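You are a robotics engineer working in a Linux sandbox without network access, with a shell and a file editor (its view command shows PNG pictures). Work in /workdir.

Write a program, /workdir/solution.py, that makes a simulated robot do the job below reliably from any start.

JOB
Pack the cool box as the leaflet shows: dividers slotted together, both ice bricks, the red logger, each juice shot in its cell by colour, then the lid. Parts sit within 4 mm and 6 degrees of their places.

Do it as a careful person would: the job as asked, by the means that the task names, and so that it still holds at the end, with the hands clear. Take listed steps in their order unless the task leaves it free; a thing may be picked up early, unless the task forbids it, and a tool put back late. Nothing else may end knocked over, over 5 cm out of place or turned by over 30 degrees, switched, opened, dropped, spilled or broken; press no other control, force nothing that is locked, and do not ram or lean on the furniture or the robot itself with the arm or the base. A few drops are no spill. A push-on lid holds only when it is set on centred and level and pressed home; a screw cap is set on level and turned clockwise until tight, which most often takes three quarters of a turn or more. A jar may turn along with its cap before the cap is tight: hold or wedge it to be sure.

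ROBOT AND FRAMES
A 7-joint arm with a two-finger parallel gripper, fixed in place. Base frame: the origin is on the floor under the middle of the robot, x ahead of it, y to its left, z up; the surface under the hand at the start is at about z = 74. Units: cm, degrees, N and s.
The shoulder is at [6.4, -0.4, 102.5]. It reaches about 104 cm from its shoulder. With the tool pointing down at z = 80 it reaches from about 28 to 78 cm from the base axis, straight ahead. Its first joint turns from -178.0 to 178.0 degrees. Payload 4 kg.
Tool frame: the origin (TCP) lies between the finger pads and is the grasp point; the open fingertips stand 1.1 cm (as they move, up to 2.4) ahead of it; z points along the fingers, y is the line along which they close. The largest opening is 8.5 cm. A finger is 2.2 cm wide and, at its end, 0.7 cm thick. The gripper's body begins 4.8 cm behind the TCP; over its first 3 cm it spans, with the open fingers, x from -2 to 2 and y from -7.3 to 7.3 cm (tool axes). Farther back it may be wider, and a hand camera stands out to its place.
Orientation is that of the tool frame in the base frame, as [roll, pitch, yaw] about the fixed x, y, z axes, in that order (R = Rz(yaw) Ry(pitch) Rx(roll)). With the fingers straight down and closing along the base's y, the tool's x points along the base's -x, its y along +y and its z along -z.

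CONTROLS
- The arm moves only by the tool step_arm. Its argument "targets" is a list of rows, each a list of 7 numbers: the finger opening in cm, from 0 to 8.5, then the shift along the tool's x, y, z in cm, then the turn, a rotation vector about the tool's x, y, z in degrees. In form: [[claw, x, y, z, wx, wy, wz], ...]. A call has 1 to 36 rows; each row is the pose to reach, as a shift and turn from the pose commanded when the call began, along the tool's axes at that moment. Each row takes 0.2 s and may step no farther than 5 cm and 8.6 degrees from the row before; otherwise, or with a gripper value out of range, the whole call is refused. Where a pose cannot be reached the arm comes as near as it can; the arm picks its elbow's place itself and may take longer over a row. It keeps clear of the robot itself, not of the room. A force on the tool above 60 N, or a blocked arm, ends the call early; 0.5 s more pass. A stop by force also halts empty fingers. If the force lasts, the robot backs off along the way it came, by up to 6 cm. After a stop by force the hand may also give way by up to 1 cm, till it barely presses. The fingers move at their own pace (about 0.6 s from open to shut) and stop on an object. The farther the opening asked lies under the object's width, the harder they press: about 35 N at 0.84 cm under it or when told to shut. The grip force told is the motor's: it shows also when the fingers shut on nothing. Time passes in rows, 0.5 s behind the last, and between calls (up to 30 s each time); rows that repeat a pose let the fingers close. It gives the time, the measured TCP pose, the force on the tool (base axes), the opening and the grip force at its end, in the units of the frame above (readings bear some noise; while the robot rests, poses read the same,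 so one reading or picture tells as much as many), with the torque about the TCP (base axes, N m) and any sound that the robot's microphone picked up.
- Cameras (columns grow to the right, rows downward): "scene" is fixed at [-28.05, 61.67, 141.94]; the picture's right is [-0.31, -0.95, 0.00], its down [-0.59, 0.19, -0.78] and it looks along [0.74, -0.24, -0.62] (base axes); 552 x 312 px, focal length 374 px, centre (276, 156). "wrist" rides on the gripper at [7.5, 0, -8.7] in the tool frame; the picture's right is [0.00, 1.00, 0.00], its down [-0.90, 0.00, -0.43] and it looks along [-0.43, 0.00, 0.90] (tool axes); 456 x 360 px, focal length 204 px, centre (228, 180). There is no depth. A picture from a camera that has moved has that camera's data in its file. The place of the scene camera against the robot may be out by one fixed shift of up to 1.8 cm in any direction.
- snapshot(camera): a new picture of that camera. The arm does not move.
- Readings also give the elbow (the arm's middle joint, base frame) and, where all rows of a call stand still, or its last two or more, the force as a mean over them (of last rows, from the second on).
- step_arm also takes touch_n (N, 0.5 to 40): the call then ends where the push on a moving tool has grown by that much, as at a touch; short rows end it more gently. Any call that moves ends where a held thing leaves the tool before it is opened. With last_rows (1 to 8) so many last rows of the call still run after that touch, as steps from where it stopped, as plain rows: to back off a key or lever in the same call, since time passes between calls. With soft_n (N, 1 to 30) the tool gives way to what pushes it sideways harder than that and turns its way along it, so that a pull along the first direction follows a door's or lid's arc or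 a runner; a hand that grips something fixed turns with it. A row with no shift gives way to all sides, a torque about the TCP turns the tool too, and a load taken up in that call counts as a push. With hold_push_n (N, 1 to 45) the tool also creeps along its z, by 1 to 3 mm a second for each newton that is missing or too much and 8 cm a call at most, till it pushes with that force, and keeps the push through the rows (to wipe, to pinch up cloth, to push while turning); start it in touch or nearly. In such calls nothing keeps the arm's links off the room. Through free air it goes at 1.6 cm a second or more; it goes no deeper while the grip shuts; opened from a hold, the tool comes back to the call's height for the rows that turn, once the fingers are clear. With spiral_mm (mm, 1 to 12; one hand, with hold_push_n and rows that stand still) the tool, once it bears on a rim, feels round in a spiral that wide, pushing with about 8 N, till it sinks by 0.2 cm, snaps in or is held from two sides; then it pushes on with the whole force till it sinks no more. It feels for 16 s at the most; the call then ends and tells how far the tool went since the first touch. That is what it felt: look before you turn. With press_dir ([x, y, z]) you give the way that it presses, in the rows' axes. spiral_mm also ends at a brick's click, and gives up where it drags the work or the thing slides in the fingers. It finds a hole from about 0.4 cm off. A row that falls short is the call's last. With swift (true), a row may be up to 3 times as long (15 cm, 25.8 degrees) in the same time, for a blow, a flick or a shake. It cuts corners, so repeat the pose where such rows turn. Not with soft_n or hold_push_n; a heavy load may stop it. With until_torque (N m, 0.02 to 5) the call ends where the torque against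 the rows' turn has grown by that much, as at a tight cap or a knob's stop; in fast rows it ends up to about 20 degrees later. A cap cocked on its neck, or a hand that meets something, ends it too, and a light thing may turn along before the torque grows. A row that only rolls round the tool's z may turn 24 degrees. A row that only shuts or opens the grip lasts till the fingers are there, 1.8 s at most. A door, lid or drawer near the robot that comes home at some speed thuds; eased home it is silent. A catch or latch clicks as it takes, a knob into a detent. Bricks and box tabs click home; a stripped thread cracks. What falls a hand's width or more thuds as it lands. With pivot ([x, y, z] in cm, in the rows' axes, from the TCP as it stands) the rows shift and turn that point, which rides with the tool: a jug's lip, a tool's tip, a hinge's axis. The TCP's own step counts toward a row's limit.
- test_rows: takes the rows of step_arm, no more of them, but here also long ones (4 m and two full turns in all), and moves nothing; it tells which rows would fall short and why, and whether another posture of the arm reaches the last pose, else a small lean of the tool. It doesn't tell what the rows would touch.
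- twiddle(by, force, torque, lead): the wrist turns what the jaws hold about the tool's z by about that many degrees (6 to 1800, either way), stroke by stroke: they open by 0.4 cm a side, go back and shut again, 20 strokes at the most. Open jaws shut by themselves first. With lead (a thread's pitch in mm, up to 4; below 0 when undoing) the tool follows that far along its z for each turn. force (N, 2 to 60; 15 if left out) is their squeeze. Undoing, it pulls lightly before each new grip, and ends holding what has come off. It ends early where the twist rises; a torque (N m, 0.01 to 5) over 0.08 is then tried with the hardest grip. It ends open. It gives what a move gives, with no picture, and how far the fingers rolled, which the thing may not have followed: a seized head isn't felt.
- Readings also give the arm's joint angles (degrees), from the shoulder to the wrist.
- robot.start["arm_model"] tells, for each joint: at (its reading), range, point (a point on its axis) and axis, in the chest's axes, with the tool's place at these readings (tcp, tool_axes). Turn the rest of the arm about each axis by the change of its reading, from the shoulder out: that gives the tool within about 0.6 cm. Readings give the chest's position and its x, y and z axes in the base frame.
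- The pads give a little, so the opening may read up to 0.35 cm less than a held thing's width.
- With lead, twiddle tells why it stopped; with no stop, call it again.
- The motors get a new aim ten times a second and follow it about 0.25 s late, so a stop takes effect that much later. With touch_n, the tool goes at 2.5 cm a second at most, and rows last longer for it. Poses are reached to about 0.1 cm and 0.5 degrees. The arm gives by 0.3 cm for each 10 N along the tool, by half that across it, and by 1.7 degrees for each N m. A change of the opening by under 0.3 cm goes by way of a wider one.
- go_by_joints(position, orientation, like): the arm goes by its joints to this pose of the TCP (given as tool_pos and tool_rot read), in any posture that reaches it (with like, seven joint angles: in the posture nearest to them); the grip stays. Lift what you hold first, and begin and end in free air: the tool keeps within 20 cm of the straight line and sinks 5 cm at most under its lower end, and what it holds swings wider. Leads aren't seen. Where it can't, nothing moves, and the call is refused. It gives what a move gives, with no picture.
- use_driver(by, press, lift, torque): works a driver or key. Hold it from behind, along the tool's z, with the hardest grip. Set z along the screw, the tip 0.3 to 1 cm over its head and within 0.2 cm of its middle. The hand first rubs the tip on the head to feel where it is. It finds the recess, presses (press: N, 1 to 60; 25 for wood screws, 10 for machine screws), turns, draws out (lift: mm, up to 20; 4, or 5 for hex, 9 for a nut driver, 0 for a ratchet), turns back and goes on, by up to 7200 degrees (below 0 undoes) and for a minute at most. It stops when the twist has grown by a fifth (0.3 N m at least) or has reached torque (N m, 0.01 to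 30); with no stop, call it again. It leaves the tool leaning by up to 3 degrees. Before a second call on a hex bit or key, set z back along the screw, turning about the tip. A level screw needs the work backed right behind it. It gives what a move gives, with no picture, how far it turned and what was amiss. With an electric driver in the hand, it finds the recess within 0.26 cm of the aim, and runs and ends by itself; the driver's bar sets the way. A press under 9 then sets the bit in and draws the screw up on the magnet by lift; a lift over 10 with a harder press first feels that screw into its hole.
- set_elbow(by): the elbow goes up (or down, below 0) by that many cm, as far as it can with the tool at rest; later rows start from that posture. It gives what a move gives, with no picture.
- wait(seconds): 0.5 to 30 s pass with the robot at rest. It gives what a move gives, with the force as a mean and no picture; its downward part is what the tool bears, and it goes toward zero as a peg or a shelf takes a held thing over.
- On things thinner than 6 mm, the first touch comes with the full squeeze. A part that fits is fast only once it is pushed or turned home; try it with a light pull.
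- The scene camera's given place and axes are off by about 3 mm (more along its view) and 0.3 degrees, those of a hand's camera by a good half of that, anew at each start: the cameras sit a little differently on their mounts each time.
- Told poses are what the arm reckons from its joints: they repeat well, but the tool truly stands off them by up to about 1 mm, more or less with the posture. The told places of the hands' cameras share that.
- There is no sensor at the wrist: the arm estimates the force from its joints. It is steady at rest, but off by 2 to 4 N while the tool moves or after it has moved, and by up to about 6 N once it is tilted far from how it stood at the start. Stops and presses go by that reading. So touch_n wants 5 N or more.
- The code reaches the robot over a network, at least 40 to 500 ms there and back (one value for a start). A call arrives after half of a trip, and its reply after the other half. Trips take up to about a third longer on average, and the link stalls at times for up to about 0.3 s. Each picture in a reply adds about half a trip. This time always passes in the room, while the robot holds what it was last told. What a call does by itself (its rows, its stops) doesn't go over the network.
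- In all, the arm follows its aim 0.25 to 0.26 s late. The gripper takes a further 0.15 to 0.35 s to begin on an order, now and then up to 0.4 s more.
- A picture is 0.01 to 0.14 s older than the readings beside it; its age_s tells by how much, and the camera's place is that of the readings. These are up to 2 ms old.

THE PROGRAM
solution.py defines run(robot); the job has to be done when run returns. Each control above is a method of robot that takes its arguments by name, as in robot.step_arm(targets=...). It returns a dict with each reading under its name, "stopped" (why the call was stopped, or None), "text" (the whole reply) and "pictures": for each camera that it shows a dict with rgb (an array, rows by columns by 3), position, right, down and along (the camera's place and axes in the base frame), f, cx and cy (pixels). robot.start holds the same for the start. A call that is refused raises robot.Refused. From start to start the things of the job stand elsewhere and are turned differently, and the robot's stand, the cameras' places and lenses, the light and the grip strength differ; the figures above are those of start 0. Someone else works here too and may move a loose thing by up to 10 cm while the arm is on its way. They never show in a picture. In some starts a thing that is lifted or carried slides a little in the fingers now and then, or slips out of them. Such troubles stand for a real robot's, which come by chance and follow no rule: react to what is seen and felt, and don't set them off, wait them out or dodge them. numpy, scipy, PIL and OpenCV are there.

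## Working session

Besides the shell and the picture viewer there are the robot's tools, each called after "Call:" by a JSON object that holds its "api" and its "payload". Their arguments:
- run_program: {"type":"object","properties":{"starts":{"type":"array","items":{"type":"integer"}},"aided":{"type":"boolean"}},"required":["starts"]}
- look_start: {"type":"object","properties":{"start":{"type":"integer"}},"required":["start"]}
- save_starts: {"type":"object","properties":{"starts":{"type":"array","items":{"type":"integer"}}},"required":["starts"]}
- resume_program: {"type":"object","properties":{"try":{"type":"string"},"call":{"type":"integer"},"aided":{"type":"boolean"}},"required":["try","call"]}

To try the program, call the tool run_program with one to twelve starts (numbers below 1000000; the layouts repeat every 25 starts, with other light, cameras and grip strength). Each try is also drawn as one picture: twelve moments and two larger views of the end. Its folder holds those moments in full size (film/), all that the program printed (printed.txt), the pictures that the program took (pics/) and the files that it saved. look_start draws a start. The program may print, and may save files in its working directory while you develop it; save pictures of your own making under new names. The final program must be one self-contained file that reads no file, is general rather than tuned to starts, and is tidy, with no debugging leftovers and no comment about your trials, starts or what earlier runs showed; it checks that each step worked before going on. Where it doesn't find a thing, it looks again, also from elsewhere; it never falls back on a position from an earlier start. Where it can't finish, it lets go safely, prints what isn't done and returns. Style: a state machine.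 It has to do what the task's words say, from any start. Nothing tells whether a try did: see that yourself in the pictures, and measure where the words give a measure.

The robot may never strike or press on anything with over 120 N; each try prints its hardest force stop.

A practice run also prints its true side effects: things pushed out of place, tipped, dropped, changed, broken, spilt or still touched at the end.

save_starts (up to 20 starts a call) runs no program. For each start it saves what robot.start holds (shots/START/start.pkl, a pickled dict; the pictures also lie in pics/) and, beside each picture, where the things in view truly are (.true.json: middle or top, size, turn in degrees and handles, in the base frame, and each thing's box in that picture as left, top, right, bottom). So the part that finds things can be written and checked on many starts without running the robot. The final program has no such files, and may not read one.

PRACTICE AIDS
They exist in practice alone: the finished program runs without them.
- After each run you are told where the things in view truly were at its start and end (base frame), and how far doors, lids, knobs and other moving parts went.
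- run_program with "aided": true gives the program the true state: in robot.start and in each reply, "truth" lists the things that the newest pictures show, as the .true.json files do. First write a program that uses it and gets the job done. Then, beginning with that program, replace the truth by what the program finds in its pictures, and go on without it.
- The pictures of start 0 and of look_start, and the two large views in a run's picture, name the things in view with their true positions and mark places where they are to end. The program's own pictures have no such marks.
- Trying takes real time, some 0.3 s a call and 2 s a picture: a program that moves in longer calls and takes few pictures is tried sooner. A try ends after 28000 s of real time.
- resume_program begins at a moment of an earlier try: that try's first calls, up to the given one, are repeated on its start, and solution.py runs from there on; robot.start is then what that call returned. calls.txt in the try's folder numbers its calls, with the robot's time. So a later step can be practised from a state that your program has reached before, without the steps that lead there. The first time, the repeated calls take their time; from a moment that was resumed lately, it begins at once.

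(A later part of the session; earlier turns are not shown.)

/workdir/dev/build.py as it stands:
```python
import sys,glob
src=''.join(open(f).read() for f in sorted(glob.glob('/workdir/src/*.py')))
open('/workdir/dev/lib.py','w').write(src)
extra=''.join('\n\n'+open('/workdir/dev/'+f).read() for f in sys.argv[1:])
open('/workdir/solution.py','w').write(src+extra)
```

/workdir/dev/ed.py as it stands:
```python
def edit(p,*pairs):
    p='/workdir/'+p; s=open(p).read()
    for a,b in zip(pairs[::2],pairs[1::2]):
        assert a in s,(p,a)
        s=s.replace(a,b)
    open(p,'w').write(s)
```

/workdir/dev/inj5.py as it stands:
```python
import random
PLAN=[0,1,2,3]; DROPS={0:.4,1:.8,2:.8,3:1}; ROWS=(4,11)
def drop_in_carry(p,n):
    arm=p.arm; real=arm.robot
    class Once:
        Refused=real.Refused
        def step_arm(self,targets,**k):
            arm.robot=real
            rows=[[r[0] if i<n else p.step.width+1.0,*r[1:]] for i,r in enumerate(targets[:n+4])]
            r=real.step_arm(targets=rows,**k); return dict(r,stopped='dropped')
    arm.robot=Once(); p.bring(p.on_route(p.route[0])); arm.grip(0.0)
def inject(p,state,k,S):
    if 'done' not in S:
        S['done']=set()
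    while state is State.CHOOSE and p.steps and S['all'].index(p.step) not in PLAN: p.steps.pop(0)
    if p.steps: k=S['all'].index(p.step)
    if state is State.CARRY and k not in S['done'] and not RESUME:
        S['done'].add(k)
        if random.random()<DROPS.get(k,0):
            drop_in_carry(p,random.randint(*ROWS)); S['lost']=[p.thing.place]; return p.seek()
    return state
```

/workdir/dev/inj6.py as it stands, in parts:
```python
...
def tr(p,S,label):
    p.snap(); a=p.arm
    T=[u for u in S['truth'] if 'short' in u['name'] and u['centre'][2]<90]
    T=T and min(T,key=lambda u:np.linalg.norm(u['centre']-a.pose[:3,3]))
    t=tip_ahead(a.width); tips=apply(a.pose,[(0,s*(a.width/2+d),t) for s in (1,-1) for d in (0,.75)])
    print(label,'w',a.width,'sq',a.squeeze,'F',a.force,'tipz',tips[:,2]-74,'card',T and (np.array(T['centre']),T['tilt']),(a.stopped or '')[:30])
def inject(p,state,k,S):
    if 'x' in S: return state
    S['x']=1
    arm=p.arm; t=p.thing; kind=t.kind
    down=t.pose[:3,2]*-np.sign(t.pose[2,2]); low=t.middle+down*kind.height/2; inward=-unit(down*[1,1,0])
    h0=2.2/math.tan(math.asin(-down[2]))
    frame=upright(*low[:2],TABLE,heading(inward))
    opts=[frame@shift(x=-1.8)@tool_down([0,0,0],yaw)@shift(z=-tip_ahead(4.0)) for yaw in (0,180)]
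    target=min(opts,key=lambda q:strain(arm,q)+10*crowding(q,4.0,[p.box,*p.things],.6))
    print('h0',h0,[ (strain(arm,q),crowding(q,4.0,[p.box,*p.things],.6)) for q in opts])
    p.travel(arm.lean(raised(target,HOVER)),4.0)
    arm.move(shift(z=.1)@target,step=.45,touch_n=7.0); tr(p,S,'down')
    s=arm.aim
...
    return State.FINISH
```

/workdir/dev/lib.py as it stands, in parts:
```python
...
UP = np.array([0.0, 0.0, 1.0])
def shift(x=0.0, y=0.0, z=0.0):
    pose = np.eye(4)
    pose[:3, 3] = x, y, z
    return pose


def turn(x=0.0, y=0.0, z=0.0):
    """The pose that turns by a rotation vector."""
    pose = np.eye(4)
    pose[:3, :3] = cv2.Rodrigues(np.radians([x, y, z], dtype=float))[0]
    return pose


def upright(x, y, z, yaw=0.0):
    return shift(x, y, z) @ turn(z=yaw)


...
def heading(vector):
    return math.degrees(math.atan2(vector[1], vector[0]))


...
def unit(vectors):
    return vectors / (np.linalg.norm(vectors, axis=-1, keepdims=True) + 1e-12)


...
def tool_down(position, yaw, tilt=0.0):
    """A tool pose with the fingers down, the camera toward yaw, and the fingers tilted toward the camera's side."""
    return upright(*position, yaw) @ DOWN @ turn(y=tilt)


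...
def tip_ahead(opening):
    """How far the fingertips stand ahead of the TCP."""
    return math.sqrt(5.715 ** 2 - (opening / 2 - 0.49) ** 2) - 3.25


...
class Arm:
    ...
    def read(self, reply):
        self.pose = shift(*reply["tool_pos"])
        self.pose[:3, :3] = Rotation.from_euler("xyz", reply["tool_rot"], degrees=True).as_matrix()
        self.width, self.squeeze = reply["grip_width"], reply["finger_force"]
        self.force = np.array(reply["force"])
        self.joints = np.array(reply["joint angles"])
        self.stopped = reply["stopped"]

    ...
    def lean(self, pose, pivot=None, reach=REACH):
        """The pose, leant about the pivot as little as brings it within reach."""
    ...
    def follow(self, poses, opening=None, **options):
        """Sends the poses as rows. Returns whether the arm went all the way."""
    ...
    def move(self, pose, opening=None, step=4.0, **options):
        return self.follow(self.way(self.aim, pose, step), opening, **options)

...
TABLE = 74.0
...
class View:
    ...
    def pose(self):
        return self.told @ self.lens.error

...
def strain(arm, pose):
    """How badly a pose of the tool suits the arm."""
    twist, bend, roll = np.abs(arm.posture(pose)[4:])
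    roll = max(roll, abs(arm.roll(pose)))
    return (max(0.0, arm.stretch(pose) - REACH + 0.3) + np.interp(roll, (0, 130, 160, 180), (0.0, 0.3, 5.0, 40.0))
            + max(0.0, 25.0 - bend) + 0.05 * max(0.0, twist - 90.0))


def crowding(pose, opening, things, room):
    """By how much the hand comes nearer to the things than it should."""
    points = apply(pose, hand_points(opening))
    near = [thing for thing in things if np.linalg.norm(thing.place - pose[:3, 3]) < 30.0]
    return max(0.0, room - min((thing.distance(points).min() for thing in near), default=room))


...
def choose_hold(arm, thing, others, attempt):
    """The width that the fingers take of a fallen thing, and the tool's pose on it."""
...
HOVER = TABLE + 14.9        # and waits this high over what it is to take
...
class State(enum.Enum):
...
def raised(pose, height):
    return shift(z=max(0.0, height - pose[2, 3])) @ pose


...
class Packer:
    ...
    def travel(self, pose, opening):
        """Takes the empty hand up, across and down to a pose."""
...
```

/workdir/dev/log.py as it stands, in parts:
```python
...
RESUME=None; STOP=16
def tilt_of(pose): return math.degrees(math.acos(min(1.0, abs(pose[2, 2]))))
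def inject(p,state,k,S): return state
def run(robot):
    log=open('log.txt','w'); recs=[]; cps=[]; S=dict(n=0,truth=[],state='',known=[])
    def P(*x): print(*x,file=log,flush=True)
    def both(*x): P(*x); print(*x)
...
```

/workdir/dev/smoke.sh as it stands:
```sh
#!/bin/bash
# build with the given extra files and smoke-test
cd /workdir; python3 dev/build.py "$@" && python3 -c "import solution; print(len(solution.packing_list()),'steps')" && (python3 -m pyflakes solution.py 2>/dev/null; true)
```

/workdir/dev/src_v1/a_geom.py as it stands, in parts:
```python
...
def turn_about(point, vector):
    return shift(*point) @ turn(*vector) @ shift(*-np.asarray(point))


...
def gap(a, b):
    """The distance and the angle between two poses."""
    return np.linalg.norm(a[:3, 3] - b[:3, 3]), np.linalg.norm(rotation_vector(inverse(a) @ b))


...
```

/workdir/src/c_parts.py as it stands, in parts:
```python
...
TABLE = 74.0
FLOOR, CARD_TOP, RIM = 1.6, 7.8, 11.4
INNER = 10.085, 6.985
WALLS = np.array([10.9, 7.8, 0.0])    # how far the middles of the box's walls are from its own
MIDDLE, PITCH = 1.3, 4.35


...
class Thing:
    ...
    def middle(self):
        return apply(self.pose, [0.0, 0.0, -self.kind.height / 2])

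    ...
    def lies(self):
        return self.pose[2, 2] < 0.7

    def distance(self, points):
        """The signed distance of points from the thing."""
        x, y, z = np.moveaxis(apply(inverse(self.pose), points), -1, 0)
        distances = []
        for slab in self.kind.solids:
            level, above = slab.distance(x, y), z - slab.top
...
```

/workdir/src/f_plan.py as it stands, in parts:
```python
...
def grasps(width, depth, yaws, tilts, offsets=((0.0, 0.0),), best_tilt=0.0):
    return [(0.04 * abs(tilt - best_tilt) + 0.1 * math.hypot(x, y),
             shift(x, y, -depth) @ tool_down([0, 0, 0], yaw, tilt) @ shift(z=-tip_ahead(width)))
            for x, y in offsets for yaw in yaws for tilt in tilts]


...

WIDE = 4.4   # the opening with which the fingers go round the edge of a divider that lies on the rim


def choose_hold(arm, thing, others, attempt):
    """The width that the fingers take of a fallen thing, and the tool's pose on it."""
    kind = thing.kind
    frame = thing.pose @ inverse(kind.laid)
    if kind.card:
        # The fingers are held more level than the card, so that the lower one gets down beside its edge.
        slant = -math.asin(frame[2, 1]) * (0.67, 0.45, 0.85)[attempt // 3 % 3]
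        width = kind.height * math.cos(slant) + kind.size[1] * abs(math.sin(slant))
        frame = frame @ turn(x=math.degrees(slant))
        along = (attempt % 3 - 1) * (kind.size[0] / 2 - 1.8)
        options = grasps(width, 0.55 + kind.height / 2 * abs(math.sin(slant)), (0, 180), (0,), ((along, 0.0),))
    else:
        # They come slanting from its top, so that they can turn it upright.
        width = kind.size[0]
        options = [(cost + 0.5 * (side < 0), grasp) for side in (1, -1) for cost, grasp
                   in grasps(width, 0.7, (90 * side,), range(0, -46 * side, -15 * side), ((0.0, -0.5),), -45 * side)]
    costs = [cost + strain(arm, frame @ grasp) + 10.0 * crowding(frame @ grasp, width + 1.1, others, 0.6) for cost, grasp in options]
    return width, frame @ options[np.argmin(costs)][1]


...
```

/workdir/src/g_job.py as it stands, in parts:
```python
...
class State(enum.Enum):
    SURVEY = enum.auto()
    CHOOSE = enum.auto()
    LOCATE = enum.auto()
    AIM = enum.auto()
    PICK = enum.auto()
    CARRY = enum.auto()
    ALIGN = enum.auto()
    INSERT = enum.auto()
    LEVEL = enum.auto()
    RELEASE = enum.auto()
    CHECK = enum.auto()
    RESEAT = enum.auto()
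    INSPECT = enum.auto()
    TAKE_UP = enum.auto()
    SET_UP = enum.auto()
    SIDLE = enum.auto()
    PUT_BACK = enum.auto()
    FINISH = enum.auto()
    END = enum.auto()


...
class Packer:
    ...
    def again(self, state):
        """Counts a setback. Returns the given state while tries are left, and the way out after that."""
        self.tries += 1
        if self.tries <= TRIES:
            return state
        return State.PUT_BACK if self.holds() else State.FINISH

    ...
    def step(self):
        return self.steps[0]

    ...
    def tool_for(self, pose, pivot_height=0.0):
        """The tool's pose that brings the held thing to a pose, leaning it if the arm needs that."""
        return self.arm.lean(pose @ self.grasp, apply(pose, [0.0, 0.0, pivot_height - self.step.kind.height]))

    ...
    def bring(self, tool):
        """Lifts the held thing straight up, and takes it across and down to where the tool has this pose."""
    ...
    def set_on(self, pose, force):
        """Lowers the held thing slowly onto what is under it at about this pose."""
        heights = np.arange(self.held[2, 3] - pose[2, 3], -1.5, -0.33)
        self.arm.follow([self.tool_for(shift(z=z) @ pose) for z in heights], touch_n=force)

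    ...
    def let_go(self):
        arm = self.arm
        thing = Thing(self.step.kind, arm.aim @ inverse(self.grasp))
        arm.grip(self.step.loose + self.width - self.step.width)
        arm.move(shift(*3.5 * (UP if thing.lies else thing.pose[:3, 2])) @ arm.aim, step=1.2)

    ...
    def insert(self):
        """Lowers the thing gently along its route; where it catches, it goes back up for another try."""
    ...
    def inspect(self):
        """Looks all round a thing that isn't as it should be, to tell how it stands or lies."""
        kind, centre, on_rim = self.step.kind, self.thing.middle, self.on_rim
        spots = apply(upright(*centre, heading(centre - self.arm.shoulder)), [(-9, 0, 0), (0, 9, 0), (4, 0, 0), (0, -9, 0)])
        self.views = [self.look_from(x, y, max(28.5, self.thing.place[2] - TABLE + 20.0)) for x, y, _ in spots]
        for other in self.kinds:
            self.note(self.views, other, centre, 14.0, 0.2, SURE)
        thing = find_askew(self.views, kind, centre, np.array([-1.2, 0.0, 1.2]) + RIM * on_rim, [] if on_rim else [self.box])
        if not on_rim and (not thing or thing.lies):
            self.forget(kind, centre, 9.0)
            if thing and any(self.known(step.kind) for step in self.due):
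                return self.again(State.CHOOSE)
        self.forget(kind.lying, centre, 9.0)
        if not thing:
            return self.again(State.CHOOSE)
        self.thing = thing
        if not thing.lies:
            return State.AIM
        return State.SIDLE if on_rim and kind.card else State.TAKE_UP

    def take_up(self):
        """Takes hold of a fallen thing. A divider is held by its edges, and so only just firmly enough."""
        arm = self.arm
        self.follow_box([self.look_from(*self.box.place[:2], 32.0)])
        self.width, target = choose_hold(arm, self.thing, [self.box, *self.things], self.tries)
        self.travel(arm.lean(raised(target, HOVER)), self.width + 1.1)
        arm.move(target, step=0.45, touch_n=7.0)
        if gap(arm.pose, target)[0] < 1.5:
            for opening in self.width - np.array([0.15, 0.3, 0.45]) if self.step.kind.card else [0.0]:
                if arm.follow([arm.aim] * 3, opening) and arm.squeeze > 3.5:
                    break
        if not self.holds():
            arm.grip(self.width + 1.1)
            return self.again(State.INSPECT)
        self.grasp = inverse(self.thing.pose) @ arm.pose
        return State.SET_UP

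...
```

Call:
{"api": "resume_program", "payload": {"try": "030_start221", "call": 163, "aided": true}}

```text
start 221: the program ran to its end; ended at 790 s after 253 calls; force stops 0; side effects: none; picture: runs/032_start221/film.png
truly, at the start (base frame, cm): white cool box middle [58.4, 4.2, 79.7], turned -10.0 degrees; white foam lid middle [67.8, 31.3, 76.1], turned -82.0 degrees; long card divider middle [46.6, 27.8, 77.9], turned -91.0 degrees; short card divider middle [43.1, 33.6, 77.9], turned -91.0 degrees; short card divider middle [42.9, 22.2, 77.9], turned -91.0 degrees; short card divider middle [39.5, 33.7, 77.9], turned -91.0 degrees; red temperature logger middle [40.2, 23.0, 78.9], turned 75.0 degrees; blue ice brick middle [59.8, -20.2, 78.8], turned -90.0 degrees; blue ice brick middle [65.8, -20.2, 78.8], turned -90.0 degrees; orange juice shot middle [52.4, -17.4, 78.6], turned -90.0 degrees; green juice shot middle [40.0, -0.3, 78.2], turned -160.0 degrees; green juice shot middle [52.4, -23.0, 78.6], turned -16.0 degrees; orange juice shot middle [40.3, -33.7, 78.2], turned -17.0 degrees; purple juice shot middle [45.2, -17.4, 78.6], turned 58.0 degrees; orange juice shot middle [46.1, -25.1, 78.6], turned -40.0 degrees; orange juice shot middle [53.0, -10.5, 78.6], turned -102.0 degrees
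truly, at the end (base frame, cm): white cool box middle [58.8, 4.0, 79.7], turned -10.0 degrees; white foam lid middle [67.8, 31.3, 76.1], turned -82.0 degrees; long card divider middle [60.1, 3.7, 78.7], turned 170.0 degrees; short card divider middle [60.1, 3.7, 78.7], turned -100.0 degrees; short card divider middle [64.5, 3.0, 78.7], turned -100.0 degrees; short card divider middle [51.2, 25.4, 75.7], turned -89.0 degrees; red temperature logger middle [43.0, 22.8, 78.9], turned 76.0 degrees; blue ice brick middle [59.8, -20.2, 78.8], turned -90.0 degrees; blue ice brick middle [65.8, -20.2, 78.8], turned -90.0 degrees; orange juice shot middle [52.4, -17.4, 78.6], turned -90.0 degrees; green juice shot middle [40.0, -0.3, 78.2], turned -160.0 degrees; green juice shot middle [52.4, -23.0, 78.6], turned -16.0 degrees; orange juice shot middle [40.3, -33.7, 78.2], turned -17.0 degrees; purple juice shot middle [45.2, -17.4, 78.6], turned 58.0 degrees; orange juice shot middle [46.1, -25.1, 78.6], turned -40.0 degrees; orange juice shot middle [53.0, -10.5, 78.6], turned -102.0 degrees
h0 3.509074334850315 [(np.float64(3.3138417402306493), 0.0), (np.float64(0.07099087453015422), 0.0)]
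down w 4.05 sq 0.0 F [-0.6 -2.6 -0.8] tipz [0.11 0.11 0.11 0.11] card (array([48.3, 26.7, 75.8]), 122) 
0.7,0 w 4.05 sq 0.0 F [-0.9 -2.4 -1. ] tipz [0.13 0.13 0.13 0.13] card (array([48.2, 26.7, 75.8]), 123) 
1.3,0 w 4.05 sq 0.0 F [ 0.4 -0.1 -0.4] tipz [0.07 0.07 0.07 0.07] card (array([47.8, 26.7, 76. ]), 128) 
1.8,0 w 4.05 sq 0.1 F [-0.1 -0.9 -0.8] tipz [0.08 0.08 0.08 0.08] card (array([47.4, 26.7, 76.3]), 135) 
2.1,0.5 w 4.05 sq 0.5 F [ 1.  -0.9  0.4] tipz [0.63 0.63 0.63 0.63] card (array([47.5, 26.7, 76.2]), 132) 
2.4,1.0 w 4.05 sq 0.0 F [ 1.1  0.3 -0.9] tipz [1.08 1.08 1.08 1.08] card (array([47.7, 26.7, 76. ]), 128) 
2.7,1.5 w 4.05 sq 0.0 F [ 0.7 -0.6 -1.8] tipz [1.61 1.61 1.61 1.61] card (array([48.3, 26.6, 75.8]), 122) 
3.0,1.8 w 4.05 sq 0.1 F [ 0.1 -2.   0.2] tipz [1.87 1.87 1.87 1.87] card (array([48.3, 26.6, 75.8]), 122) 
1.9,1.8 w 4.05 sq 0.0 F [ 0.1 -2.2 -0.5] tipz [1.9 1.9 1.9 1.9] card (array([48.3, 26.6, 75.8]), 122) 
Not done: short divider, ice brick, ice brick, logger, purple juice shot, orange juice shot, orange juice shot, purple juice shot, orange juice shot, green juice shot, green juice shot, orange juice shot, lid
notes 3:INSPECT>TAKE_UP@195 3:SET_UP>INSPECT@203 3:INSPECT>TAKE_UP@215 X224:heard'] 3:SET_UP>INSPECT@224 3:INSPECT>TAKE_UP@236 3:SET_UP>INSPECT@243 3:INSPECT>TAKE_UP@255 3:SET_UP>INSPECT@262 3:INSPECT>TAKE_UP@274 3:SET_UP>INSPECT@281 3:INSPECT>TAKE_UP@293 3:TAKE_UP>INSPECT@299 3:INSPECT>TAKE_UP@311 3:TAKE_UP>INSPECT@317 3:INSPECT>TAKE_UP@329 3:SET_UP>INSPECT@336 3:INSPECT>TAKE_UP@348 3:SET_UP>INSPECT@356 3:INSPECT>TAKE_UP@368 3:SET_UP>INSPECT@376 3:INSPECT>TAKE_UP@388 3:SET_UP>INSPECT@396 3:INSPECT>TAKE_UP@408 | t 790.1 calls 416 fmax 15
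```

```bash
cd /workdir && python3 - <<'EOF'
s=open('dev/inj6.py').read()
import re
a=s.index("    for x,z in [")
s=s[:a]+'''    for x,z in [(.7+h0-h,0) for h in (2.4,2.1,1.9,1.7,1.5,1.3)]+[(.7+h0-1.3,.5),(.7+h0-1.3,1.5),(h0-1.6,1.5)]:
        arm.move(shift(*(inward*x+UP*z))@s,step=.3,touch_n=7.0); tr(p,S,f'{h0+.7-x:.1f},{z}')
    return State.FINISH
'''
open('dev/inj6.py','w').write(s)
EOF
dev/smoke.sh log.py inj6.py
```

```text
16 steps
```

Call:
{"api": "resume_program", "payload": {"try": "030_start221", "call": 163, "aided": true}}

```text
start 221: the program ran to its end; ended at 333 s after 23 calls; force stops 0; side effects: none; picture: runs/033_start221/film.png
truly, at the start (base frame, cm): white cool box middle [58.4, 4.2, 79.7], turned -10.0 degrees; white foam lid middle [67.8, 31.3, 76.1], turned -82.0 degrees; long card divider middle [46.6, 27.8, 77.9], turned -91.0 degrees; short card divider middle [43.1, 33.6, 77.9], turned -91.0 degrees; short card divider middle [42.9, 22.2, 77.9], turned -91.0 degrees; short card divider middle [39.5, 33.7, 77.9], turned -91.0 degrees; red temperature logger middle [40.2, 23.0, 78.9], turned 75.0 degrees; blue ice brick middle [59.8, -20.2, 78.8], turned -90.0 degrees; blue ice brick middle [65.8, -20.2, 78.8], turned -90.0 degrees; orange juice shot middle [52.4, -17.4, 78.6], turned -90.0 degrees; green juice shot middle [40.0, -0.3, 78.2], turned -160.0 degrees; green juice shot middle [52.4, -23.0, 78.6], turned -16.0 degrees; orange juice shot middle [40.3, -33.7, 78.2], turned -17.0 degrees; purple juice shot middle [45.2, -17.4, 78.6], turned 58.0 degrees; orange juice shot middle [46.1, -25.1, 78.6], turned -40.0 degrees; orange juice shot middle [53.0, -10.5, 78.6], turned -102.0 degrees
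truly, at the end (base frame, cm): white cool box middle [58.8, 4.0, 79.7], turned -10.0 degrees; white foam lid middle [67.8, 31.3, 76.1], turned -82.0 degrees; long card divider middle [60.1, 3.7, 78.7], turned 170.0 degrees; short card divider middle [60.1, 3.7, 78.7], turned -100.0 degrees; short card divider middle [64.5, 3.0, 78.7], turned -100.0 degrees; short card divider middle [48.4, 26.7, 75.7], turned -91.0 degrees; red temperature logger middle [40.2, 23.0, 78.9], turned 75.0 degrees; blue ice brick middle [59.8, -20.2, 78.8], turned -90.0 degrees; blue ice brick middle [65.8, -20.2, 78.8], turned -90.0 degrees; orange juice shot middle [52.4, -17.4, 78.6], turned -90.0 degrees; green juice shot middle [40.0, -0.3, 78.2], turned -160.0 degrees; green juice shot middle [52.4, -23.0, 78.6], turned -16.0 degrees; orange juice shot middle [40.3, -33.7, 78.2], turned -17.0 degrees; purple juice shot middle [45.2, -17.4, 78.6], turned 58.0 degrees; orange juice shot middle [46.1, -25.1, 78.6], turned -40.0 degrees; orange juice shot middle [53.0, -10.5, 78.6], turned -102.0 degrees
h0 3.509074334850315 [(np.float64(3.3138417402306493), 0.0), (np.float64(0.07099087453015422), 0.0)]
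down w 4.05 sq 0.0 F [-1.1 -2.9 -0.6] tipz [0.05 0.05 0.06 0.06] card (array([48.3, 26.7, 75.8]), 122) 
2.4,0 w 4.05 sq 0.0 F [ 0.6 -1.  -1. ] tipz [0.09 0.09 0.1  0.1 ] card (array([47.4, 26.7, 76.3]), 134) 
2.1,0 w 4.05 sq 0.0 F [ 0.   0.3 -0.1] tipz [0.06 0.06 0.07 0.07] card (array([47.3, 26.7, 76.4]), 139) 
1.9,0 w 4.05 sq 0.1 F [-0.8 -1.  -0.4] tipz [0.06 0.06 0.07 0.07] card (array([47.2, 26.7, 76.5]), 142) 
1.7,0 w 4.05 sq 0.1 F [ 0.7 -1.3  0.3] tipz [0.05 0.05 0.06 0.06] card (array([47.2, 26.7, 76.6]), 145) 
1.5,0 w 4.05 sq 0.0 F [ 1.4 -0.4 -1.2] tipz [0.1  0.1  0.11 0.11] card (array([47.3, 26.7, 76.9]), 155) 
1.3,0 w 4.05 sq 0.0 F [ 0.  -1.3 -0.8] tipz [0.08 0.08 0.09 0.09] card (array([47.8, 26.7, 77.1]), 167) 
1.3,0.5 w 4.05 sq 0.1 F [2.7 0.  0.2] tipz [0.67 0.67 0.68 0.68] card (array([47.1, 26.7, 76.7]), 147) 
1.3,1.5 w 4.05 sq 0.0 F [-1.4 -0.7 -0.4] tipz [1.66 1.66 1.67 1.67] card (array([48.1, 26.7, 75.8]), 123) 
2.3,1.5 w 4.05 sq 0.1 F [ 0.2 -0.4 -1. ] tipz [1.65 1.65 1.66 1.66] card (array([48.4, 26.7, 75.7]), 121) 
Not done: short divider, ice brick, ice brick, logger, purple juice shot, orange juice shot, orange juice shot, purple juice shot, orange juice shot, green juice shot, green juice shot, orange juice shot, lid
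notes | t 332.5 calls 186 fmax 3
```

```bash
cd /workdir && python3 - <<'EOF'
s=open('dev/inj6.py').read()
a=s.index("def inject(")
s=s[:a]+'''def inject(p,state,k,S):
    arm=p.arm
    p.width,target=choose_hold(arm,p.thing,[p.box,*p.things],1)
    print('width',p.width)
    p.travel(arm.lean(raised(target,HOVER)),p.width+.9)
    arm.move(target,step=.45,touch_n=7.0); tr(p,S,'down')
    arm.follow([arm.aim]*4,p.width-.05); tr(p,S,'closed')
    for dz in (.2,.3,.5,1,1,0,0,0,0):
        arm.follow([shift(z=dz)@arm.aim]*3); tr(p,S,f'up{dz}')
    return State.FINISH
'''
open('dev/inj6.py','w').write(s)
EOF
dev/smoke.sh log.py inj6.py
```

```text
16 steps
```

Call:
{"api": "resume_program", "payload": {"try": "030_start221", "call": 163, "aided": true}}

```text
start 221: the program ran to its end; ended at 335 s after 25 calls; force stops 0; side effects: none; picture: runs/034_start221/film.png
truly, at the start (base frame, cm): white cool box middle [58.4, 4.2, 79.7], turned -10.0 degrees; white foam lid middle [67.8, 31.3, 76.1], turned -82.0 degrees; long card divider middle [46.6, 27.8, 77.9], turned -91.0 degrees; short card divider middle [43.1, 33.6, 77.9], turned -91.0 degrees; short card divider middle [42.9, 22.2, 77.9], turned -91.0 degrees; short card divider middle [39.5, 33.7, 77.9], turned -91.0 degrees; red temperature logger middle [40.2, 23.0, 78.9], turned 75.0 degrees; blue ice brick middle [59.8, -20.2, 78.8], turned -90.0 degrees; blue ice brick middle [65.8, -20.2, 78.8], turned -90.0 degrees; orange juice shot middle [52.4, -17.4, 78.6], turned -90.0 degrees; green juice shot middle [40.0, -0.3, 78.2], turned -160.0 degrees; green juice shot middle [52.4, -23.0, 78.6], turned -16.0 degrees; orange juice shot middle [40.3, -33.7, 78.2], turned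 -17.0 degrees; purple juice shot middle [45.2, -17.4, 78.6], turned 58.0 degrees; orange juice shot middle [46.1, -25.1, 78.6], turned -40.0 degrees; orange juice shot middle [53.0, -10.5, 78.6], turned -102.0 degrees
truly, at the end (base frame, cm): white cool box middle [58.8, 4.0, 79.7], turned -10.0 degrees; white foam lid middle [67.8, 31.3, 76.1], turned -82.0 degrees; long card divider middle [60.1, 3.7, 78.7], turned 170.0 degrees; short card divider middle [60.1, 3.7, 78.7], turned -100.0 degrees; short card divider middle [64.5, 3.0, 78.7], turned -100.0 degrees; short card divider middle [48.3, 26.7, 75.8], turned -91.0 degrees; red temperature logger middle [40.2, 23.0, 78.9], turned 75.0 degrees; blue ice brick middle [59.8, -20.2, 78.8], turned -90.0 degrees; blue ice brick middle [65.8, -20.2, 78.8], turned -90.0 degrees; orange juice shot middle [52.4, -17.4, 78.6], turned -90.0 degrees; green juice shot middle [40.0, -0.3, 78.2], turned -160.0 degrees; green juice shot middle [52.4, -23.0, 78.6], turned -16.0 degrees; orange juice shot middle [40.3, -33.7, 78.2], turned -17.0 degrees; purple juice shot middle [45.2, -17.4, 78.6], turned 58.0 degrees; orange juice shot middle [46.1, -25.1, 78.6], turned -40.0 degrees; orange juice shot middle [53.0, -10.5, 78.6], turned -102.0 degrees
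width 5.878633970080428
down w 6.83 sq 0.6 F [-1.5 -1.9  2.3] tipz [0.18 0.04 1.44 1.58] card (array([48.4, 26.7, 75.7]), 121) stopped in row 30: the force o
closed w 5.88 sq 1.4 F [ 2.2 -1.6  1.5] tipz [0.15 0.02 1.2  1.34] card (array([48.4, 26.7, 75.9]), 124) 
up0.2 w 5.85 sq 0.2 F [-0.9 -1.3 -0.6] tipz [0.18 0.05 1.26 1.4 ] card (array([48.3, 26.7, 75.9]), 125) 
up0.3 w 5.85 sq 0.1 F [ 1.  -1.1  0.4] tipz [0.49 0.36 1.57 1.71] card (array([48.3, 26.7, 75.8]), 122) 
up0.5 w 5.85 sq 0.0 F [ 1.   0.4 -1. ] tipz [1.   0.87 2.08 2.22] card (array([48.3, 26.7, 75.8]), 122) 
up1 w 5.85 sq 0.0 F [ 0.1 -0.9 -0.9] tipz [1.96 1.83 3.04 3.18] card (array([48.3, 26.7, 75.8]), 122) 
up1 w 5.85 sq 0.1 F [ 0.4 -1.1  0.1] tipz [2.98 2.85 4.06 4.2 ] card (array([48.3, 26.7, 75.8]), 122) 
up0 w 5.85 sq 0.2 F [ 0.4 -0.4 -0.1] tipz [2.97 2.84 4.05 4.19] card (array([48.3, 26.7, 75.8]), 122) 
up0 w 5.85 sq 0.0 F [ 1.2 -0.5 -0.8] tipz [2.97 2.84 4.05 4.19] card (array([48.3, 26.7, 75.8]), 122) 
up0 w 5.85 sq 0.0 F [ 1.  -0.7 -1.3] tipz [2.97 2.84 4.05 4.19] card (array([48.3, 26.7, 75.8]), 122) 
up0 w 5.85 sq 0.0 F [ 1.  -1.3 -1. ] tipz [2.97 2.84 4.05 4.19] card (array([48.3, 26.7, 75.8]), 122) 
Not done: short divider, ice brick, ice brick, logger, purple juice shot, orange juice shot, orange juice shot, purple juice shot, orange juice shot, green juice shot, green juice shot, orange juice shot, lid
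notes | t 334.9 calls 188 fmax 3
```

```bash
cd /workdir && python3 - <<'EOF'
s=open('dev/inj6.py').read()
a=s.index("def inject(")
s=s[:a]+'''def inject(p,state,k,S):
    if 'x' in S:
        return state if p.tries<3 else State.FINISH
    S['x']=1; p.tries=0
    arm=p.arm; t=p.thing; kind=t.kind
    up=t.pose[:3,2]*np.sign(t.pose[2,2]); edge=t.middle+up*kind.height/2
    frame=upright(*edge[:2],TABLE+2.6,heading(up))@shift(x=-.55)@turn(y=-13.)@shift(x=-3.2)
    opts=[frame@tool_down([0,0,0],yaw)@shift(z=-tip_ahead(6.4)) for yaw in (90,-90)]
    target=min(opts,key=lambda q:strain(arm,q)+10*crowding(q,6.4,[p.box,*p.things],.6))
    p.travel(arm.lean(raised(target,HOVER)),6.4)
    arm.move(shift(z=.5)@target,step=.45,touch_n=7.0); tr(p,S,'near')
    arm.move(target,step=.45,touch_n=7.0); tr(p,S,'down')
    way=2.2/up[2]-.4
    for x in (.3,.6,1):
        arm.move(shift(*unit(up*[1,1,0])*way*x)@target,step=.3,touch_n=7.0); tr(p,S,f'{x*way:.1f}')
    arm.move(shift(z=4)@arm.aim); tr(p,S,'up')
    return State.INSPECT
'''
open('dev/inj6.py','w').write(s)
EOF
dev/smoke.sh log.py inj6.py
```

```text
16 steps
```

Call:
{"api": "resume_program", "payload": {"try": "030_start221", "call": 163, "aided": true}}

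```text
start 221: the program ran to its end; ended at 443 s after 76 calls; force stops 0; side effects: none; picture: runs/035_start221/film.png
truly, at the start (base frame, cm): white cool box middle [58.4, 4.2, 79.7], turned -10.0 degrees; white foam lid middle [67.8, 31.3, 76.1], turned -82.0 degrees; long card divider middle [46.6, 27.8, 77.9], turned -91.0 degrees; short card divider middle [43.1, 33.6, 77.9], turned -91.0 degrees; short card divider middle [42.9, 22.2, 77.9], turned -91.0 degrees; short card divider middle [39.5, 33.7, 77.9], turned -91.0 degrees; red temperature logger middle [40.2, 23.0, 78.9], turned 75.0 degrees; blue ice brick middle [59.8, -20.2, 78.8], turned -90.0 degrees; blue ice brick middle [65.8, -20.2, 78.8], turned -90.0 degrees; orange juice shot middle [52.4, -17.4, 78.6], turned -90.0 degrees; green juice shot middle [40.0, -0.3, 78.2], turned -160.0 degrees; green juice shot middle [52.4, -23.0, 78.6], turned -16.0 degrees; orange juice shot middle [40.3, -33.7, 78.2], turned -17.0 degrees; purple juice shot middle [45.2, -17.4, 78.6], turned 58.0 degrees; orange juice shot middle [46.1, -25.1, 78.6], turned -40.0 degrees; orange juice shot middle [53.0, -10.5, 78.6], turned -102.0 degrees
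truly, at the end (base frame, cm): white cool box middle [58.8, 4.0, 79.7], turned -10.0 degrees; white foam lid middle [67.8, 31.3, 76.1], turned -82.0 degrees; long card divider middle [60.1, 3.7, 78.7], turned 170.0 degrees; short card divider middle [60.1, 3.7, 78.7], turned -100.0 degrees; short card divider middle [64.5, 3.0, 78.7], turned -100.0 degrees; short card divider middle [48.4, 26.5, 75.7], turned -91.0 degrees; red temperature logger middle [40.2, 23.0, 78.9], turned 75.0 degrees; blue ice brick middle [59.8, -20.2, 78.8], turned -90.0 degrees; blue ice brick middle [65.8, -20.2, 78.8], turned -90.0 degrees; orange juice shot middle [52.4, -17.4, 78.6], turned -90.0 degrees; green juice shot middle [40.0, -0.3, 78.2], turned -160.0 degrees; green juice shot middle [52.4, -23.0, 78.6], turned -16.0 degrees; orange juice shot middle [40.3, -33.7, 78.2], turned -17.0 degrees; purple juice shot middle [45.2, -17.4, 78.6], turned 58.0 degrees; orange juice shot middle [46.1, -25.1, 78.6], turned -40.0 degrees; orange juice shot middle [53.0, -10.5, 78.6], turned -102.0 degrees
near w 6.43 sq 0.0 F [-0.5 -2.1  0. ] tipz [1.66 1.5  3.1  3.27] card (array([48.7, 26.7, 75.7]), 114) 
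down w 6.43 sq 0.0 F [-1.1 -1.8 -0.8] tipz [1.18 1.02 2.62 2.79] card (array([49.1, 26.7, 75.5]), 116) 
1.1 w 6.43 sq 0.0 F [ 1.3  0.6 -0.5] tipz [1.2  1.03 2.62 2.79] card (array([49.1, 26.7, 75.5]), 116) 
2.2 w 6.43 sq 0.1 F [-0.9  0.  -0.8] tipz [1.2  1.03 2.62 2.79] card (array([49.1, 26.7, 75.5]), 116) 
3.7 w 6.49 sq 2.4 F [ 5.4 -1.4  2.6] tipz [1.45 1.29 2.83 2.99] card (array([48.4, 26.7, 75.7]), 120) 
up w 6.43 sq 0.0 F [-0.9 -0.8 -1.3] tipz [5.21 5.04 6.63 6.8 ] card (array([48.3, 26.7, 75.7]), 121) 
Not done: short divider, ice brick, ice brick, logger, purple juice shot, orange juice shot, orange juice shot, purple juice shot, orange juice shot, green juice shot, green juice shot, orange juice shot, lid
notes 3:INSPECT>TAKE_UP@189 3:SET_UP>INSPECT@197 3:INSPECT>TAKE_UP@209 3:SET_UP>INSPECT@218 3:INSPECT>TAKE_UP@230 3:SET_UP>INSPECT@238 | t 442.9 calls 239 fmax 6
```

```bash
cd /workdir && python3 - <<'EOF'
s=open('dev/inj6.py').read()
a=s.index("def inject(")
s=s[:a]+'''def inject(p,state,k,S):
    if 'x' in S:
        return state if p.tries<1 else State.FINISH
    S['x']=1; p.tries=0
    arm=p.arm; t=p.thing; kind=t.kind
    up=t.pose[:3,2]*np.sign(t.pose[2,2]); edge=t.middle+up*kind.height/2
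    frame=upright(*edge[:2],TABLE+2.5,heading(up))@shift(x=-1.1)@turn(y=-11.)@shift(x=-3.0)
    opts=[frame@tool_down([0,0,0],yaw)@shift(z=-tip_ahead(6.0)) for yaw in (90,-90)]
    target=min(opts,key=lambda q:strain(arm,q)+10*crowding(q,6.0,[p.box,*p.things],.6))
    p.travel(arm.lean(raised(target,HOVER)),6.0)
    for z in (1.2,.6,.4,.2,0):
        arm.move(shift(z=z)@target,step=.45,touch_n=7.0); tr(p,S,f'z{z}')
    way=2.2/up[2]-.4
    for x in (.3,.6,1):
        arm.move(shift(*unit(up*[1,1,0])*way*x+UP*.15*(x>.4))@target,step=.3,touch_n=7.0); tr(p,S,f'{x*way:.1f}')
    arm.move(shift(z=4)@arm.aim); tr(p,S,'up')
    return State.INSPECT
'''
open('dev/inj6.py','w').write(s)
EOF
dev/smoke.sh log.py inj6.py
```

```text
16 steps
```

Call:
{"api": "resume_program", "payload": {"try": "030_start221", "call": 163, "aided": true}}

```text
start 221: the program ran to its end; ended at 427 s after 67 calls; force stops 0; side effects: none; picture: runs/036_start221/film.png
truly, at the start (base frame, cm): white cool box middle [58.4, 4.2, 79.7], turned -10.0 degrees; white foam lid middle [67.8, 31.3, 76.1], turned -82.0 degrees; long card divider middle [46.6, 27.8, 77.9], turned -91.0 degrees; short card divider middle [43.1, 33.6, 77.9], turned -91.0 degrees; short card divider middle [42.9, 22.2, 77.9], turned -91.0 degrees; short card divider middle [39.5, 33.7, 77.9], turned -91.0 degrees; red temperature logger middle [40.2, 23.0, 78.9], turned 75.0 degrees; blue ice brick middle [59.8, -20.2, 78.8], turned -90.0 degrees; blue ice brick middle [65.8, -20.2, 78.8], turned -90.0 degrees; orange juice shot middle [52.4, -17.4, 78.6], turned -90.0 degrees; green juice shot middle [40.0, -0.3, 78.2], turned -160.0 degrees; green juice shot middle [52.4, -23.0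, 78.6], turned -16.0 degrees; orange juice shot middle [40.3, -33.7, 78.2], turned -17.0 degrees; purple juice shot middle [45.2, -17.4, 78.6], turned 58.0 degrees; orange juice shot middle [46.1, -25.1, 78.6], turned -40.0 degrees; orange juice shot middle [53.0, -10.5, 78.6], turned -102.0 degrees
truly, at the end (base frame, cm): white cool box middle [58.8, 4.0, 79.7], turned -10.0 degrees; white foam lid middle [67.8, 31.3, 76.1], turned -82.0 degrees; long card divider middle [60.1, 3.7, 78.7], turned 170.0 degrees; short card divider middle [60.1, 3.7, 78.7], turned -100.0 degrees; short card divider middle [64.5, 3.0, 78.7], turned -100.0 degrees; short card divider middle [55.8, 4.4, 78.7], turned -98.0 degrees; red temperature logger middle [40.4, 23.1, 78.9], turned 74.0 degrees; blue ice brick middle [59.8, -20.2, 78.8], turned -90.0 degrees; blue ice brick middle [65.8, -20.2, 78.8], turned -90.0 degrees; orange juice shot middle [52.4, -17.4, 78.6], turned -90.0 degrees; green juice shot middle [40.0, -0.3, 78.2], turned -160.0 degrees; green juice shot middle [52.4, -23.0, 78.6], turned -16.0 degrees; orange juice shot middle [40.3, -33.7, 78.2], turned -17.0 degrees; purple juice shot middle [45.2, -17.4, 78.6], turned 58.0 degrees; orange juice shot middle [46.1, -25.1, 78.6], turned -40.0 degrees; orange juice shot middle [53.0, -10.5, 78.6], turned -102.0 degrees
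z1.2 w 6.05 sq 0.0 F [-0.6 -1.5 -0.6] tipz [2.53 2.38 3.68 3.82] card (array([48.3, 26.7, 75.8]), 122) 
z0.6 w 6.05 sq 0.0 F [-1.8 -1.9 -0.4] tipz [1.94 1.79 3.09 3.23] card (array([48.4, 26.7, 75.7]), 120) 
z0.4 w 6.05 sq 0.0 F [ 0.8 -2.  -1.8] tipz [1.76 1.61 2.91 3.05] card (array([48.6, 26.7, 75.8]), 114) 
z0.2 w 6.05 sq 0.1 F [-1.5 -0.4  0.7] tipz [1.54 1.39 2.69 2.83] card (array([48.7, 26.7, 76. ]), 103) 
z0 w 6.05 sq 0.5 F [-0.1 -0.2  0.2] tipz [1.33 1.18 2.48 2.62] card (array([48.7, 26.7, 76.3]), 90) 
1.1 w 6.05 sq 0.1 F [ 0.9 -0.4  0.6] tipz [1.33 1.18 2.48 2.62] card (array([48.1, 26.7, 76.3]), 90) 
2.2 w 6.05 sq 0.0 F [ 0.9 -0.5 -0.7] tipz [1.52 1.38 2.66 2.81] card (array([47.4, 26.6, 76.3]), 93) 
3.7 w 6.05 sq 0.1 F [ 0.9  0.8 -1.7] tipz [1.51 1.37 2.65 2.8 ] card (array([45.9, 26.6, 76.3]), 90) 
up w 6.05 sq 0.0 F [ 0.1 -1.5 -0.8] tipz [5.58 5.44 6.72 6.86] card (array([45.8, 26.6, 76.3]), 90) 
notes 3:INSPECT>TAKE_UP@195 3:SET_UP>INSPECT@206 3:INSPECT>SIDLE@214 | t 426.3 calls 230 fmax 8
```

```bash
cd /workdir && grep -v "search\|fit " runs/036_start221/log.txt | cut -c1-170; cat dev/ed.py; grep -h "take " runs/030_start205/log.txt runs/029_start205/log.txt runs/029_start207/log.txt runs/030_start207/log.txt | head -30; grep -h "inspect ->" runs/029_start207/log.txt runs/030_start207/log.txt | head
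```

```text
INSPECT 3 short divider call 163 t 328.2
    inspect -> TAKE_UP [45.75 26.63 76.31] 0.94 angle 91 err[-0.03 -0.01 -0.05] yaw-0.2 tilt88.5/90
TAKE_UP 3 short divider call 195 t 342.4
    take 6.2 6.29 7.1 [-6.  -2.3  4.4] tool tilt 1
SET_UP 3 short divider call 201 t 362.6
    call 203 stopped in row 13: the force on the tool changed by as much  [ 0.3 -1.8  0. ] 6.26 
    joints [  9.2  35.4  24.   72.1 -13.7  75.5   4.6] tool tilt 0
INSPECT 3 short divider call 206 t 376.0
    inspect -> SIDLE [57.31 -3.41 85.48] 0.89 angle 90 err[-0.01  0.02  0.01] yaw-0.0 tilt89.7/90
SIDLE 3 short divider call 214 t 384.4
    joints [-40.1  67.    0.1  62.  -54.3 100.5  47.7] tool tilt 71
PICK 3 short divider call 215 t 395.3
    width 0.27 tilt 0 roll 28 lean 70.4
CARRY 3 short divider call 218 t 400.7
ALIGN 3 short divider call 219 t 406.3
    held err[-0.19 -0.04  0.07] yaw-1.6 tilt0.5/1 w 0.27
INSERT 3 short divider call 220 t 406.3
    left 0.12 [-0.4 -1.4  0.8] lean 0.1
RELEASE 3 short divider call 223 t 416.4
CHECK 3 short divider call 225 t 419.4
    seen 3 [-0.04  0.02 -0.08] 1.3
    placed err[-0.03  0.13  0.  ] yaw-2.0 tilt0.0/0
notes 3:INSPECT>TAKE_UP@195 3:SET_UP>INSPECT@206 3:INSPECT>SIDLE@214 | t 426.3 calls 230 fmax 8
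def edit(p,*pairs):
    p='/workdir/'+p; s=open(p).read()
    for a,b in zip(pairs[::2],pairs[1::2]):
        assert a in s,(p,a)
        s=s.replace(a,b)
    open(p,'w').write(s)
    take 6.2 6.19 3.6 [-0.5  0.2  1.9] tool tilt 2
    take 6.15 7.25 0.0 [1.4 0.1 2.3] tool tilt 6
    take 6.19 7.37 0.1 [0.3 0.6 2.4] tool tilt 9
    take 6.11 5.77 2.0 [ 1.7 -0.6  4.9] tool tilt 4
    take 6.16 7.33 0.3 [ 2.2 -0.4  2.3] tool tilt 5
    take 6.2 7.29 0.0 [ 1.8 -0.3  0.7] tool tilt 8
    take 6.14 7.33 0.2 [-0.5  0.4  0.7] tool tilt 3
    take 6.18 7.33 0.1 [ 0.4 -0.1  1.3] tool tilt 5
    take 6.2 7.37 0.1 [ 1.2 -0.3  0.8] tool tilt 7
    take 6.16 7.29 0.2 [-0.1 -1.3  2.1] tool tilt 3
    take 6.2 7.37 0.1 [-1.  -0.9  1. ] tool tilt 3
    inspect -> TAKE_UP [27.67 56.78 76.  ] 0.93 angle 74 err[-0.    0.09 -0.06] yaw0.4 tilt74.2/73
    inspect -> TAKE_UP [27.54 56.58 75.94] 0.92 angle 75 err[-0.09  0.17 -0.02] yaw0.3 tilt75.0/74
    inspect -> TAKE_UP [27.53 56.52 75.94] 0.91 angle 75 err[ 0.02  0.16 -0.01] yaw0.0 tilt75.1/74
    inspect -> TAKE_UP [27.44 56.24 75.9 ] 0.95 angle 76 err[0.01 0.11 0.03] yaw0.3 tilt75.7/75
    inspect -> TAKE_UP [27.29 56.   75.85] 0.93 angle 76 err[-0.07  0.06  0.05] yaw0.4 tilt76.1/75
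    inspect -> TAKE_UP [27.22 55.89 75.83] 0.93 angle 77 err[-0.04  0.09  0.06] yaw0.0 tilt76.7/76
    inspect -> TAKE_UP [27.32 55.81 75.8 ] 0.94 angle 77 err[ 0.01  0.1  -0.  ] yaw-0.2 tilt77.3/77
    inspect -> TAKE_UP [27.15 55.63 75.77] 0.92 angle 78 err[-0.05  0.12 -0.04] yaw0.5 tilt78.3/77
    inspect -> TAKE_UP [27.06 55.46 75.73] 0.92 angle 79 err[-0.07  0.07  0.  ] yaw-0.2 tilt78.9/78
    inspect -> TAKE_UP [26.78 55.26 74.51] 0.93 angle 98 err[-0.06  0.09  0.05] yaw0.1 tilt82.1/97grep: runs/029_start205/log.txt: No such file or directory
```

```bash
cd /workdir && python3 - <<'EOF'
import sys; sys.path.insert(0,'dev')
from ed import edit
edit('src/a_geom.py','''def tilt_of(pose):
    return math.degrees(math.acos(min(1.0, abs(pose[2, 2]))))


''','')
edit('src/c_parts.py','''FLOOR, CARD_TOP, RIM = 1.6, 7.8, 11.4
''','''FLOOR, RIM = 1.6, 11.4               # heights of the box over the table
RIBS = 2.2                           # and of the rack in which the dividers stand
''','''INNER = 10.085, 6.985
WALLS = np.array([10.9, 7.8, 0.0])    # how far the middles of the box's walls are from its own
MIDDLE, PITCH = 1.3, 4.35
''','''INNER = 10.085, 6.985                # half the length and width of the box's inside
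WALLS = np.array([10.9, 7.8, 0.0])   # how far the middles of its walls are from its own
MIDDLE, PITCH = 1.3, 4.35            # where the middle of the dividers is along the box, and how far apart they are
''','''        return self.pose[2, 2] < 0.7
''','''        return self.pose[2, 2] < 0.7

    @property
    def propped(self):
        """Whether it lies with one edge on the table and the other well up."""
        return abs(self.pose[2, 2]) > 0.31 and self.middle[2] < TABLE + RIBS
''')
edit('src/f_plan.py','''WIDE = 4.4   # the opening with which the fingers go round the edge of a divider that lies on the rim


''','''WIDE = 4.4    # the opening with which the fingers go round the edge of a divider that lies on the rim
LEVER = 6.0   # and with which they tip a propped divider level


def handiest(arm, frame, options, opening, others):
    """Of some grasps in a frame, the tool's pose that suits the arm best and leaves the hand room."""
    costs = [cost + strain(arm, frame @ grasp) + 10.0 * crowding(frame @ grasp, opening, others, 0.6) for cost, grasp in options]
    return frame @ options[np.argmin(costs)][1]


def choose_lever(arm, thing, others):
    """The tool's pose with one fingertip holding a propped divider level on the rib, and the shove that brings it onto the rack."""
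    slope = thing.pose[:3, 2] * np.sign(thing.pose[2, 2])
    x, y, _ = thing.middle + slope * thing.kind.height / 2
    fingertip = upright(x, y, TABLE + RIBS + thing.kind.size[1], heading(slope)) @ shift(x=-1.1)
    frame = fingertip @ turn(y=-11.0) @ shift(x=-LEVER / 2)
    shove = fingertip[:3, 0] * (RIBS / slope[2] - 0.4) + 0.2 * UP
    return handiest(arm, frame, grasps(LEVER, 0.0, (90, -90), (0,)), LEVER, others), shove


''','''    costs = [cost + strain(arm, frame @ grasp) + 10.0 * crowding(frame @ grasp, width + 1.1, others, 0.6) for cost, grasp in options]
    return width, frame @ options[np.argmin(costs)][1]
''','''    return width, handiest(arm, frame, options, width + 1.1, others)
''','''(0.67, 0.45, 0.85)[attempt // 3 % 3]''','''(0.5, 0.75, 0.25)[attempt // 3 % 3]''')
edit('src/g_job.py','''    TAKE_UP = enum.auto()
''','''    FLATTEN = enum.auto()
    TAKE_UP = enum.auto()
''','''        return State.SIDLE if on_rim and kind.card else State.TAKE_UP

''','''        if kind.card and on_rim:
            return State.SIDLE
        return State.FLATTEN if kind.card and thing.propped else State.TAKE_UP

    def flatten(self):
        """Tips a divider that is propped on the rack level with one finger, and shoves it onto the rack with the other."""
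        arm = self.arm
        target, shove = choose_lever(arm, self.thing, [self.box, *self.things])
        self.travel(arm.lean(raised(target, HOVER)), LEVER)
        arm.move(target, step=0.45, touch_n=7.0)
        if gap(arm.pose, target)[0] < 0.4:
            arm.move(shift(*shove) @ target, step=0.3, touch_n=7.0)
        return self.again(State.INSPECT)

''','''            for opening in self.width - np.array([0.15, 0.3, 0.45]) if self.step.kind.card else [0.0]:
                if arm.follow([arm.aim] * 3, opening) and arm.squeeze > 3.5:
''','''            for opening in (self.width - 0.15, self.width - 0.46) if self.step.kind.card else (0.0,):
                if arm.follow([arm.aim] * 3, opening) and arm.squeeze > 2.0:
''')
EOF
grep -n "CARD_TOP" src/*.py
cat > dev/inj7.py <<'EOF'
RESUME=('036_start221',201); STOP=3
def inject(p,state,k,S):
    if 'x' in S: return state if p.tries<5 else State.FINISH
    S['x']=1; p.tries=0
    rest=shift(x=1,y=18,z=74.15-p.thing.middle[2])@turn_about(p.thing.middle,[0,0,35])@p.thing.pose
    p.bring(p.tool_for(shift(z=2)@rest)); p.set_on(rest,6.); p.let_go(); p.thing=Thing(p.step.kind,rest)
    return State.INSPECT
EOF
sed -i "s/^RESUME=('036_start221',201)/RESUME=('036_start221',201)/" dev/inj7.py; dev/smoke.sh log.py inj7.py; head -3 runs/036_start221/calls.txt; tail -3 runs/036_start221/calls.txt
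```

```text
16 steps
1 4.2 s step_arm
2 4.3 s snapshot
3 6.7 s step_arm
228 424.2 s snapshot
229 426.3 s step_arm
230 426.4 s snapshot
```

Call:
{"api": "resume_program", "payload": {"try": "036_start221", "call": 201, "aided": true}}

```text
start 221: the program ran to its end; ended at 476 s after 51 calls; force stops 0; side effects: none; picture: runs/037_start221/film.png
truly, at the start (base frame, cm): white cool box middle [58.4, 4.2, 79.7], turned -10.0 degrees; white foam lid middle [67.8, 31.3, 76.1], turned -82.0 degrees; long card divider middle [46.6, 27.8, 77.9], turned -91.0 degrees; short card divider middle [43.1, 33.6, 77.9], turned -91.0 degrees; short card divider middle [42.9, 22.2, 77.9], turned -91.0 degrees; short card divider middle [39.5, 33.7, 77.9], turned -91.0 degrees; red temperature logger middle [40.2, 23.0, 78.9], turned 75.0 degrees; blue ice brick middle [59.8, -20.2, 78.8], turned -90.0 degrees; blue ice brick middle [65.8, -20.2, 78.8], turned -90.0 degrees; orange juice shot middle [52.4, -17.4, 78.6], turned -90.0 degrees; green juice shot middle [40.0, -0.3, 78.2], turned -160.0 degrees; green juice shot middle [52.4, -23.0, 78.6], turned -16.0 degrees; orange juice shot middle [40.3, -33.7, 78.2], turned -17.0 degrees; purple juice shot middle [45.2, -17.4, 78.6], turned 58.0 degrees; orange juice shot middle [46.1, -25.1, 78.6], turned -40.0 degrees; orange juice shot middle [53.0, -10.5, 78.6], turned -102.0 degrees
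truly, at the end (base frame, cm): white cool box middle [58.6, 4.0, 79.7], turned -10.0 degrees; white foam lid middle [67.8, 31.3, 76.1], turned -82.0 degrees; long card divider middle [59.8, 3.8, 78.7], turned 170.0 degrees; short card divider middle [59.9, 3.7, 78.7], turned -100.0 degrees; short card divider middle [64.2, 3.0, 78.7], turned -100.0 degrees; short card divider middle [55.5, 4.5, 78.7], turned -101.0 degrees; red temperature logger middle [40.4, 23.1, 78.9], turned 74.0 degrees; blue ice brick middle [59.8, -20.2, 78.8], turned -90.0 degrees; blue ice brick middle [65.8, -20.2, 78.8], turned -90.0 degrees; orange juice shot middle [52.4, -17.4, 78.6], turned -90.0 degrees; green juice shot middle [40.0, -0.3, 78.2], turned -160.0 degrees; green juice shot middle [52.4, -23.0, 78.6], turned -16.0 degrees; orange juice shot middle [40.3, -33.7, 78.2], turned -17.0 degrees; purple juice shot middle [45.2, -17.4, 78.6], turned 58.0 degrees; orange juice shot middle [46.1, -25.1, 78.6], turned -40.0 degrees; orange juice shot middle [53.0, -10.5, 78.6], turned -102.0 degrees
notes 3:INSPECT>TAKE_UP@217 3:SET_UP>INSPECT@228 3:INSPECT>SIDLE@236 | t 476.0 calls 252 fmax 8
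```

```bash
cd /workdir && sed -i 's/^PLAN=.*/PLAN=[6,7,8,11]; DROPS={6:1,7:1,8:1,11:1}; ROWS=(4,12)/' dev/inj5.py && dev/smoke.sh log.py inj5.py
```

```text
16 steps
```

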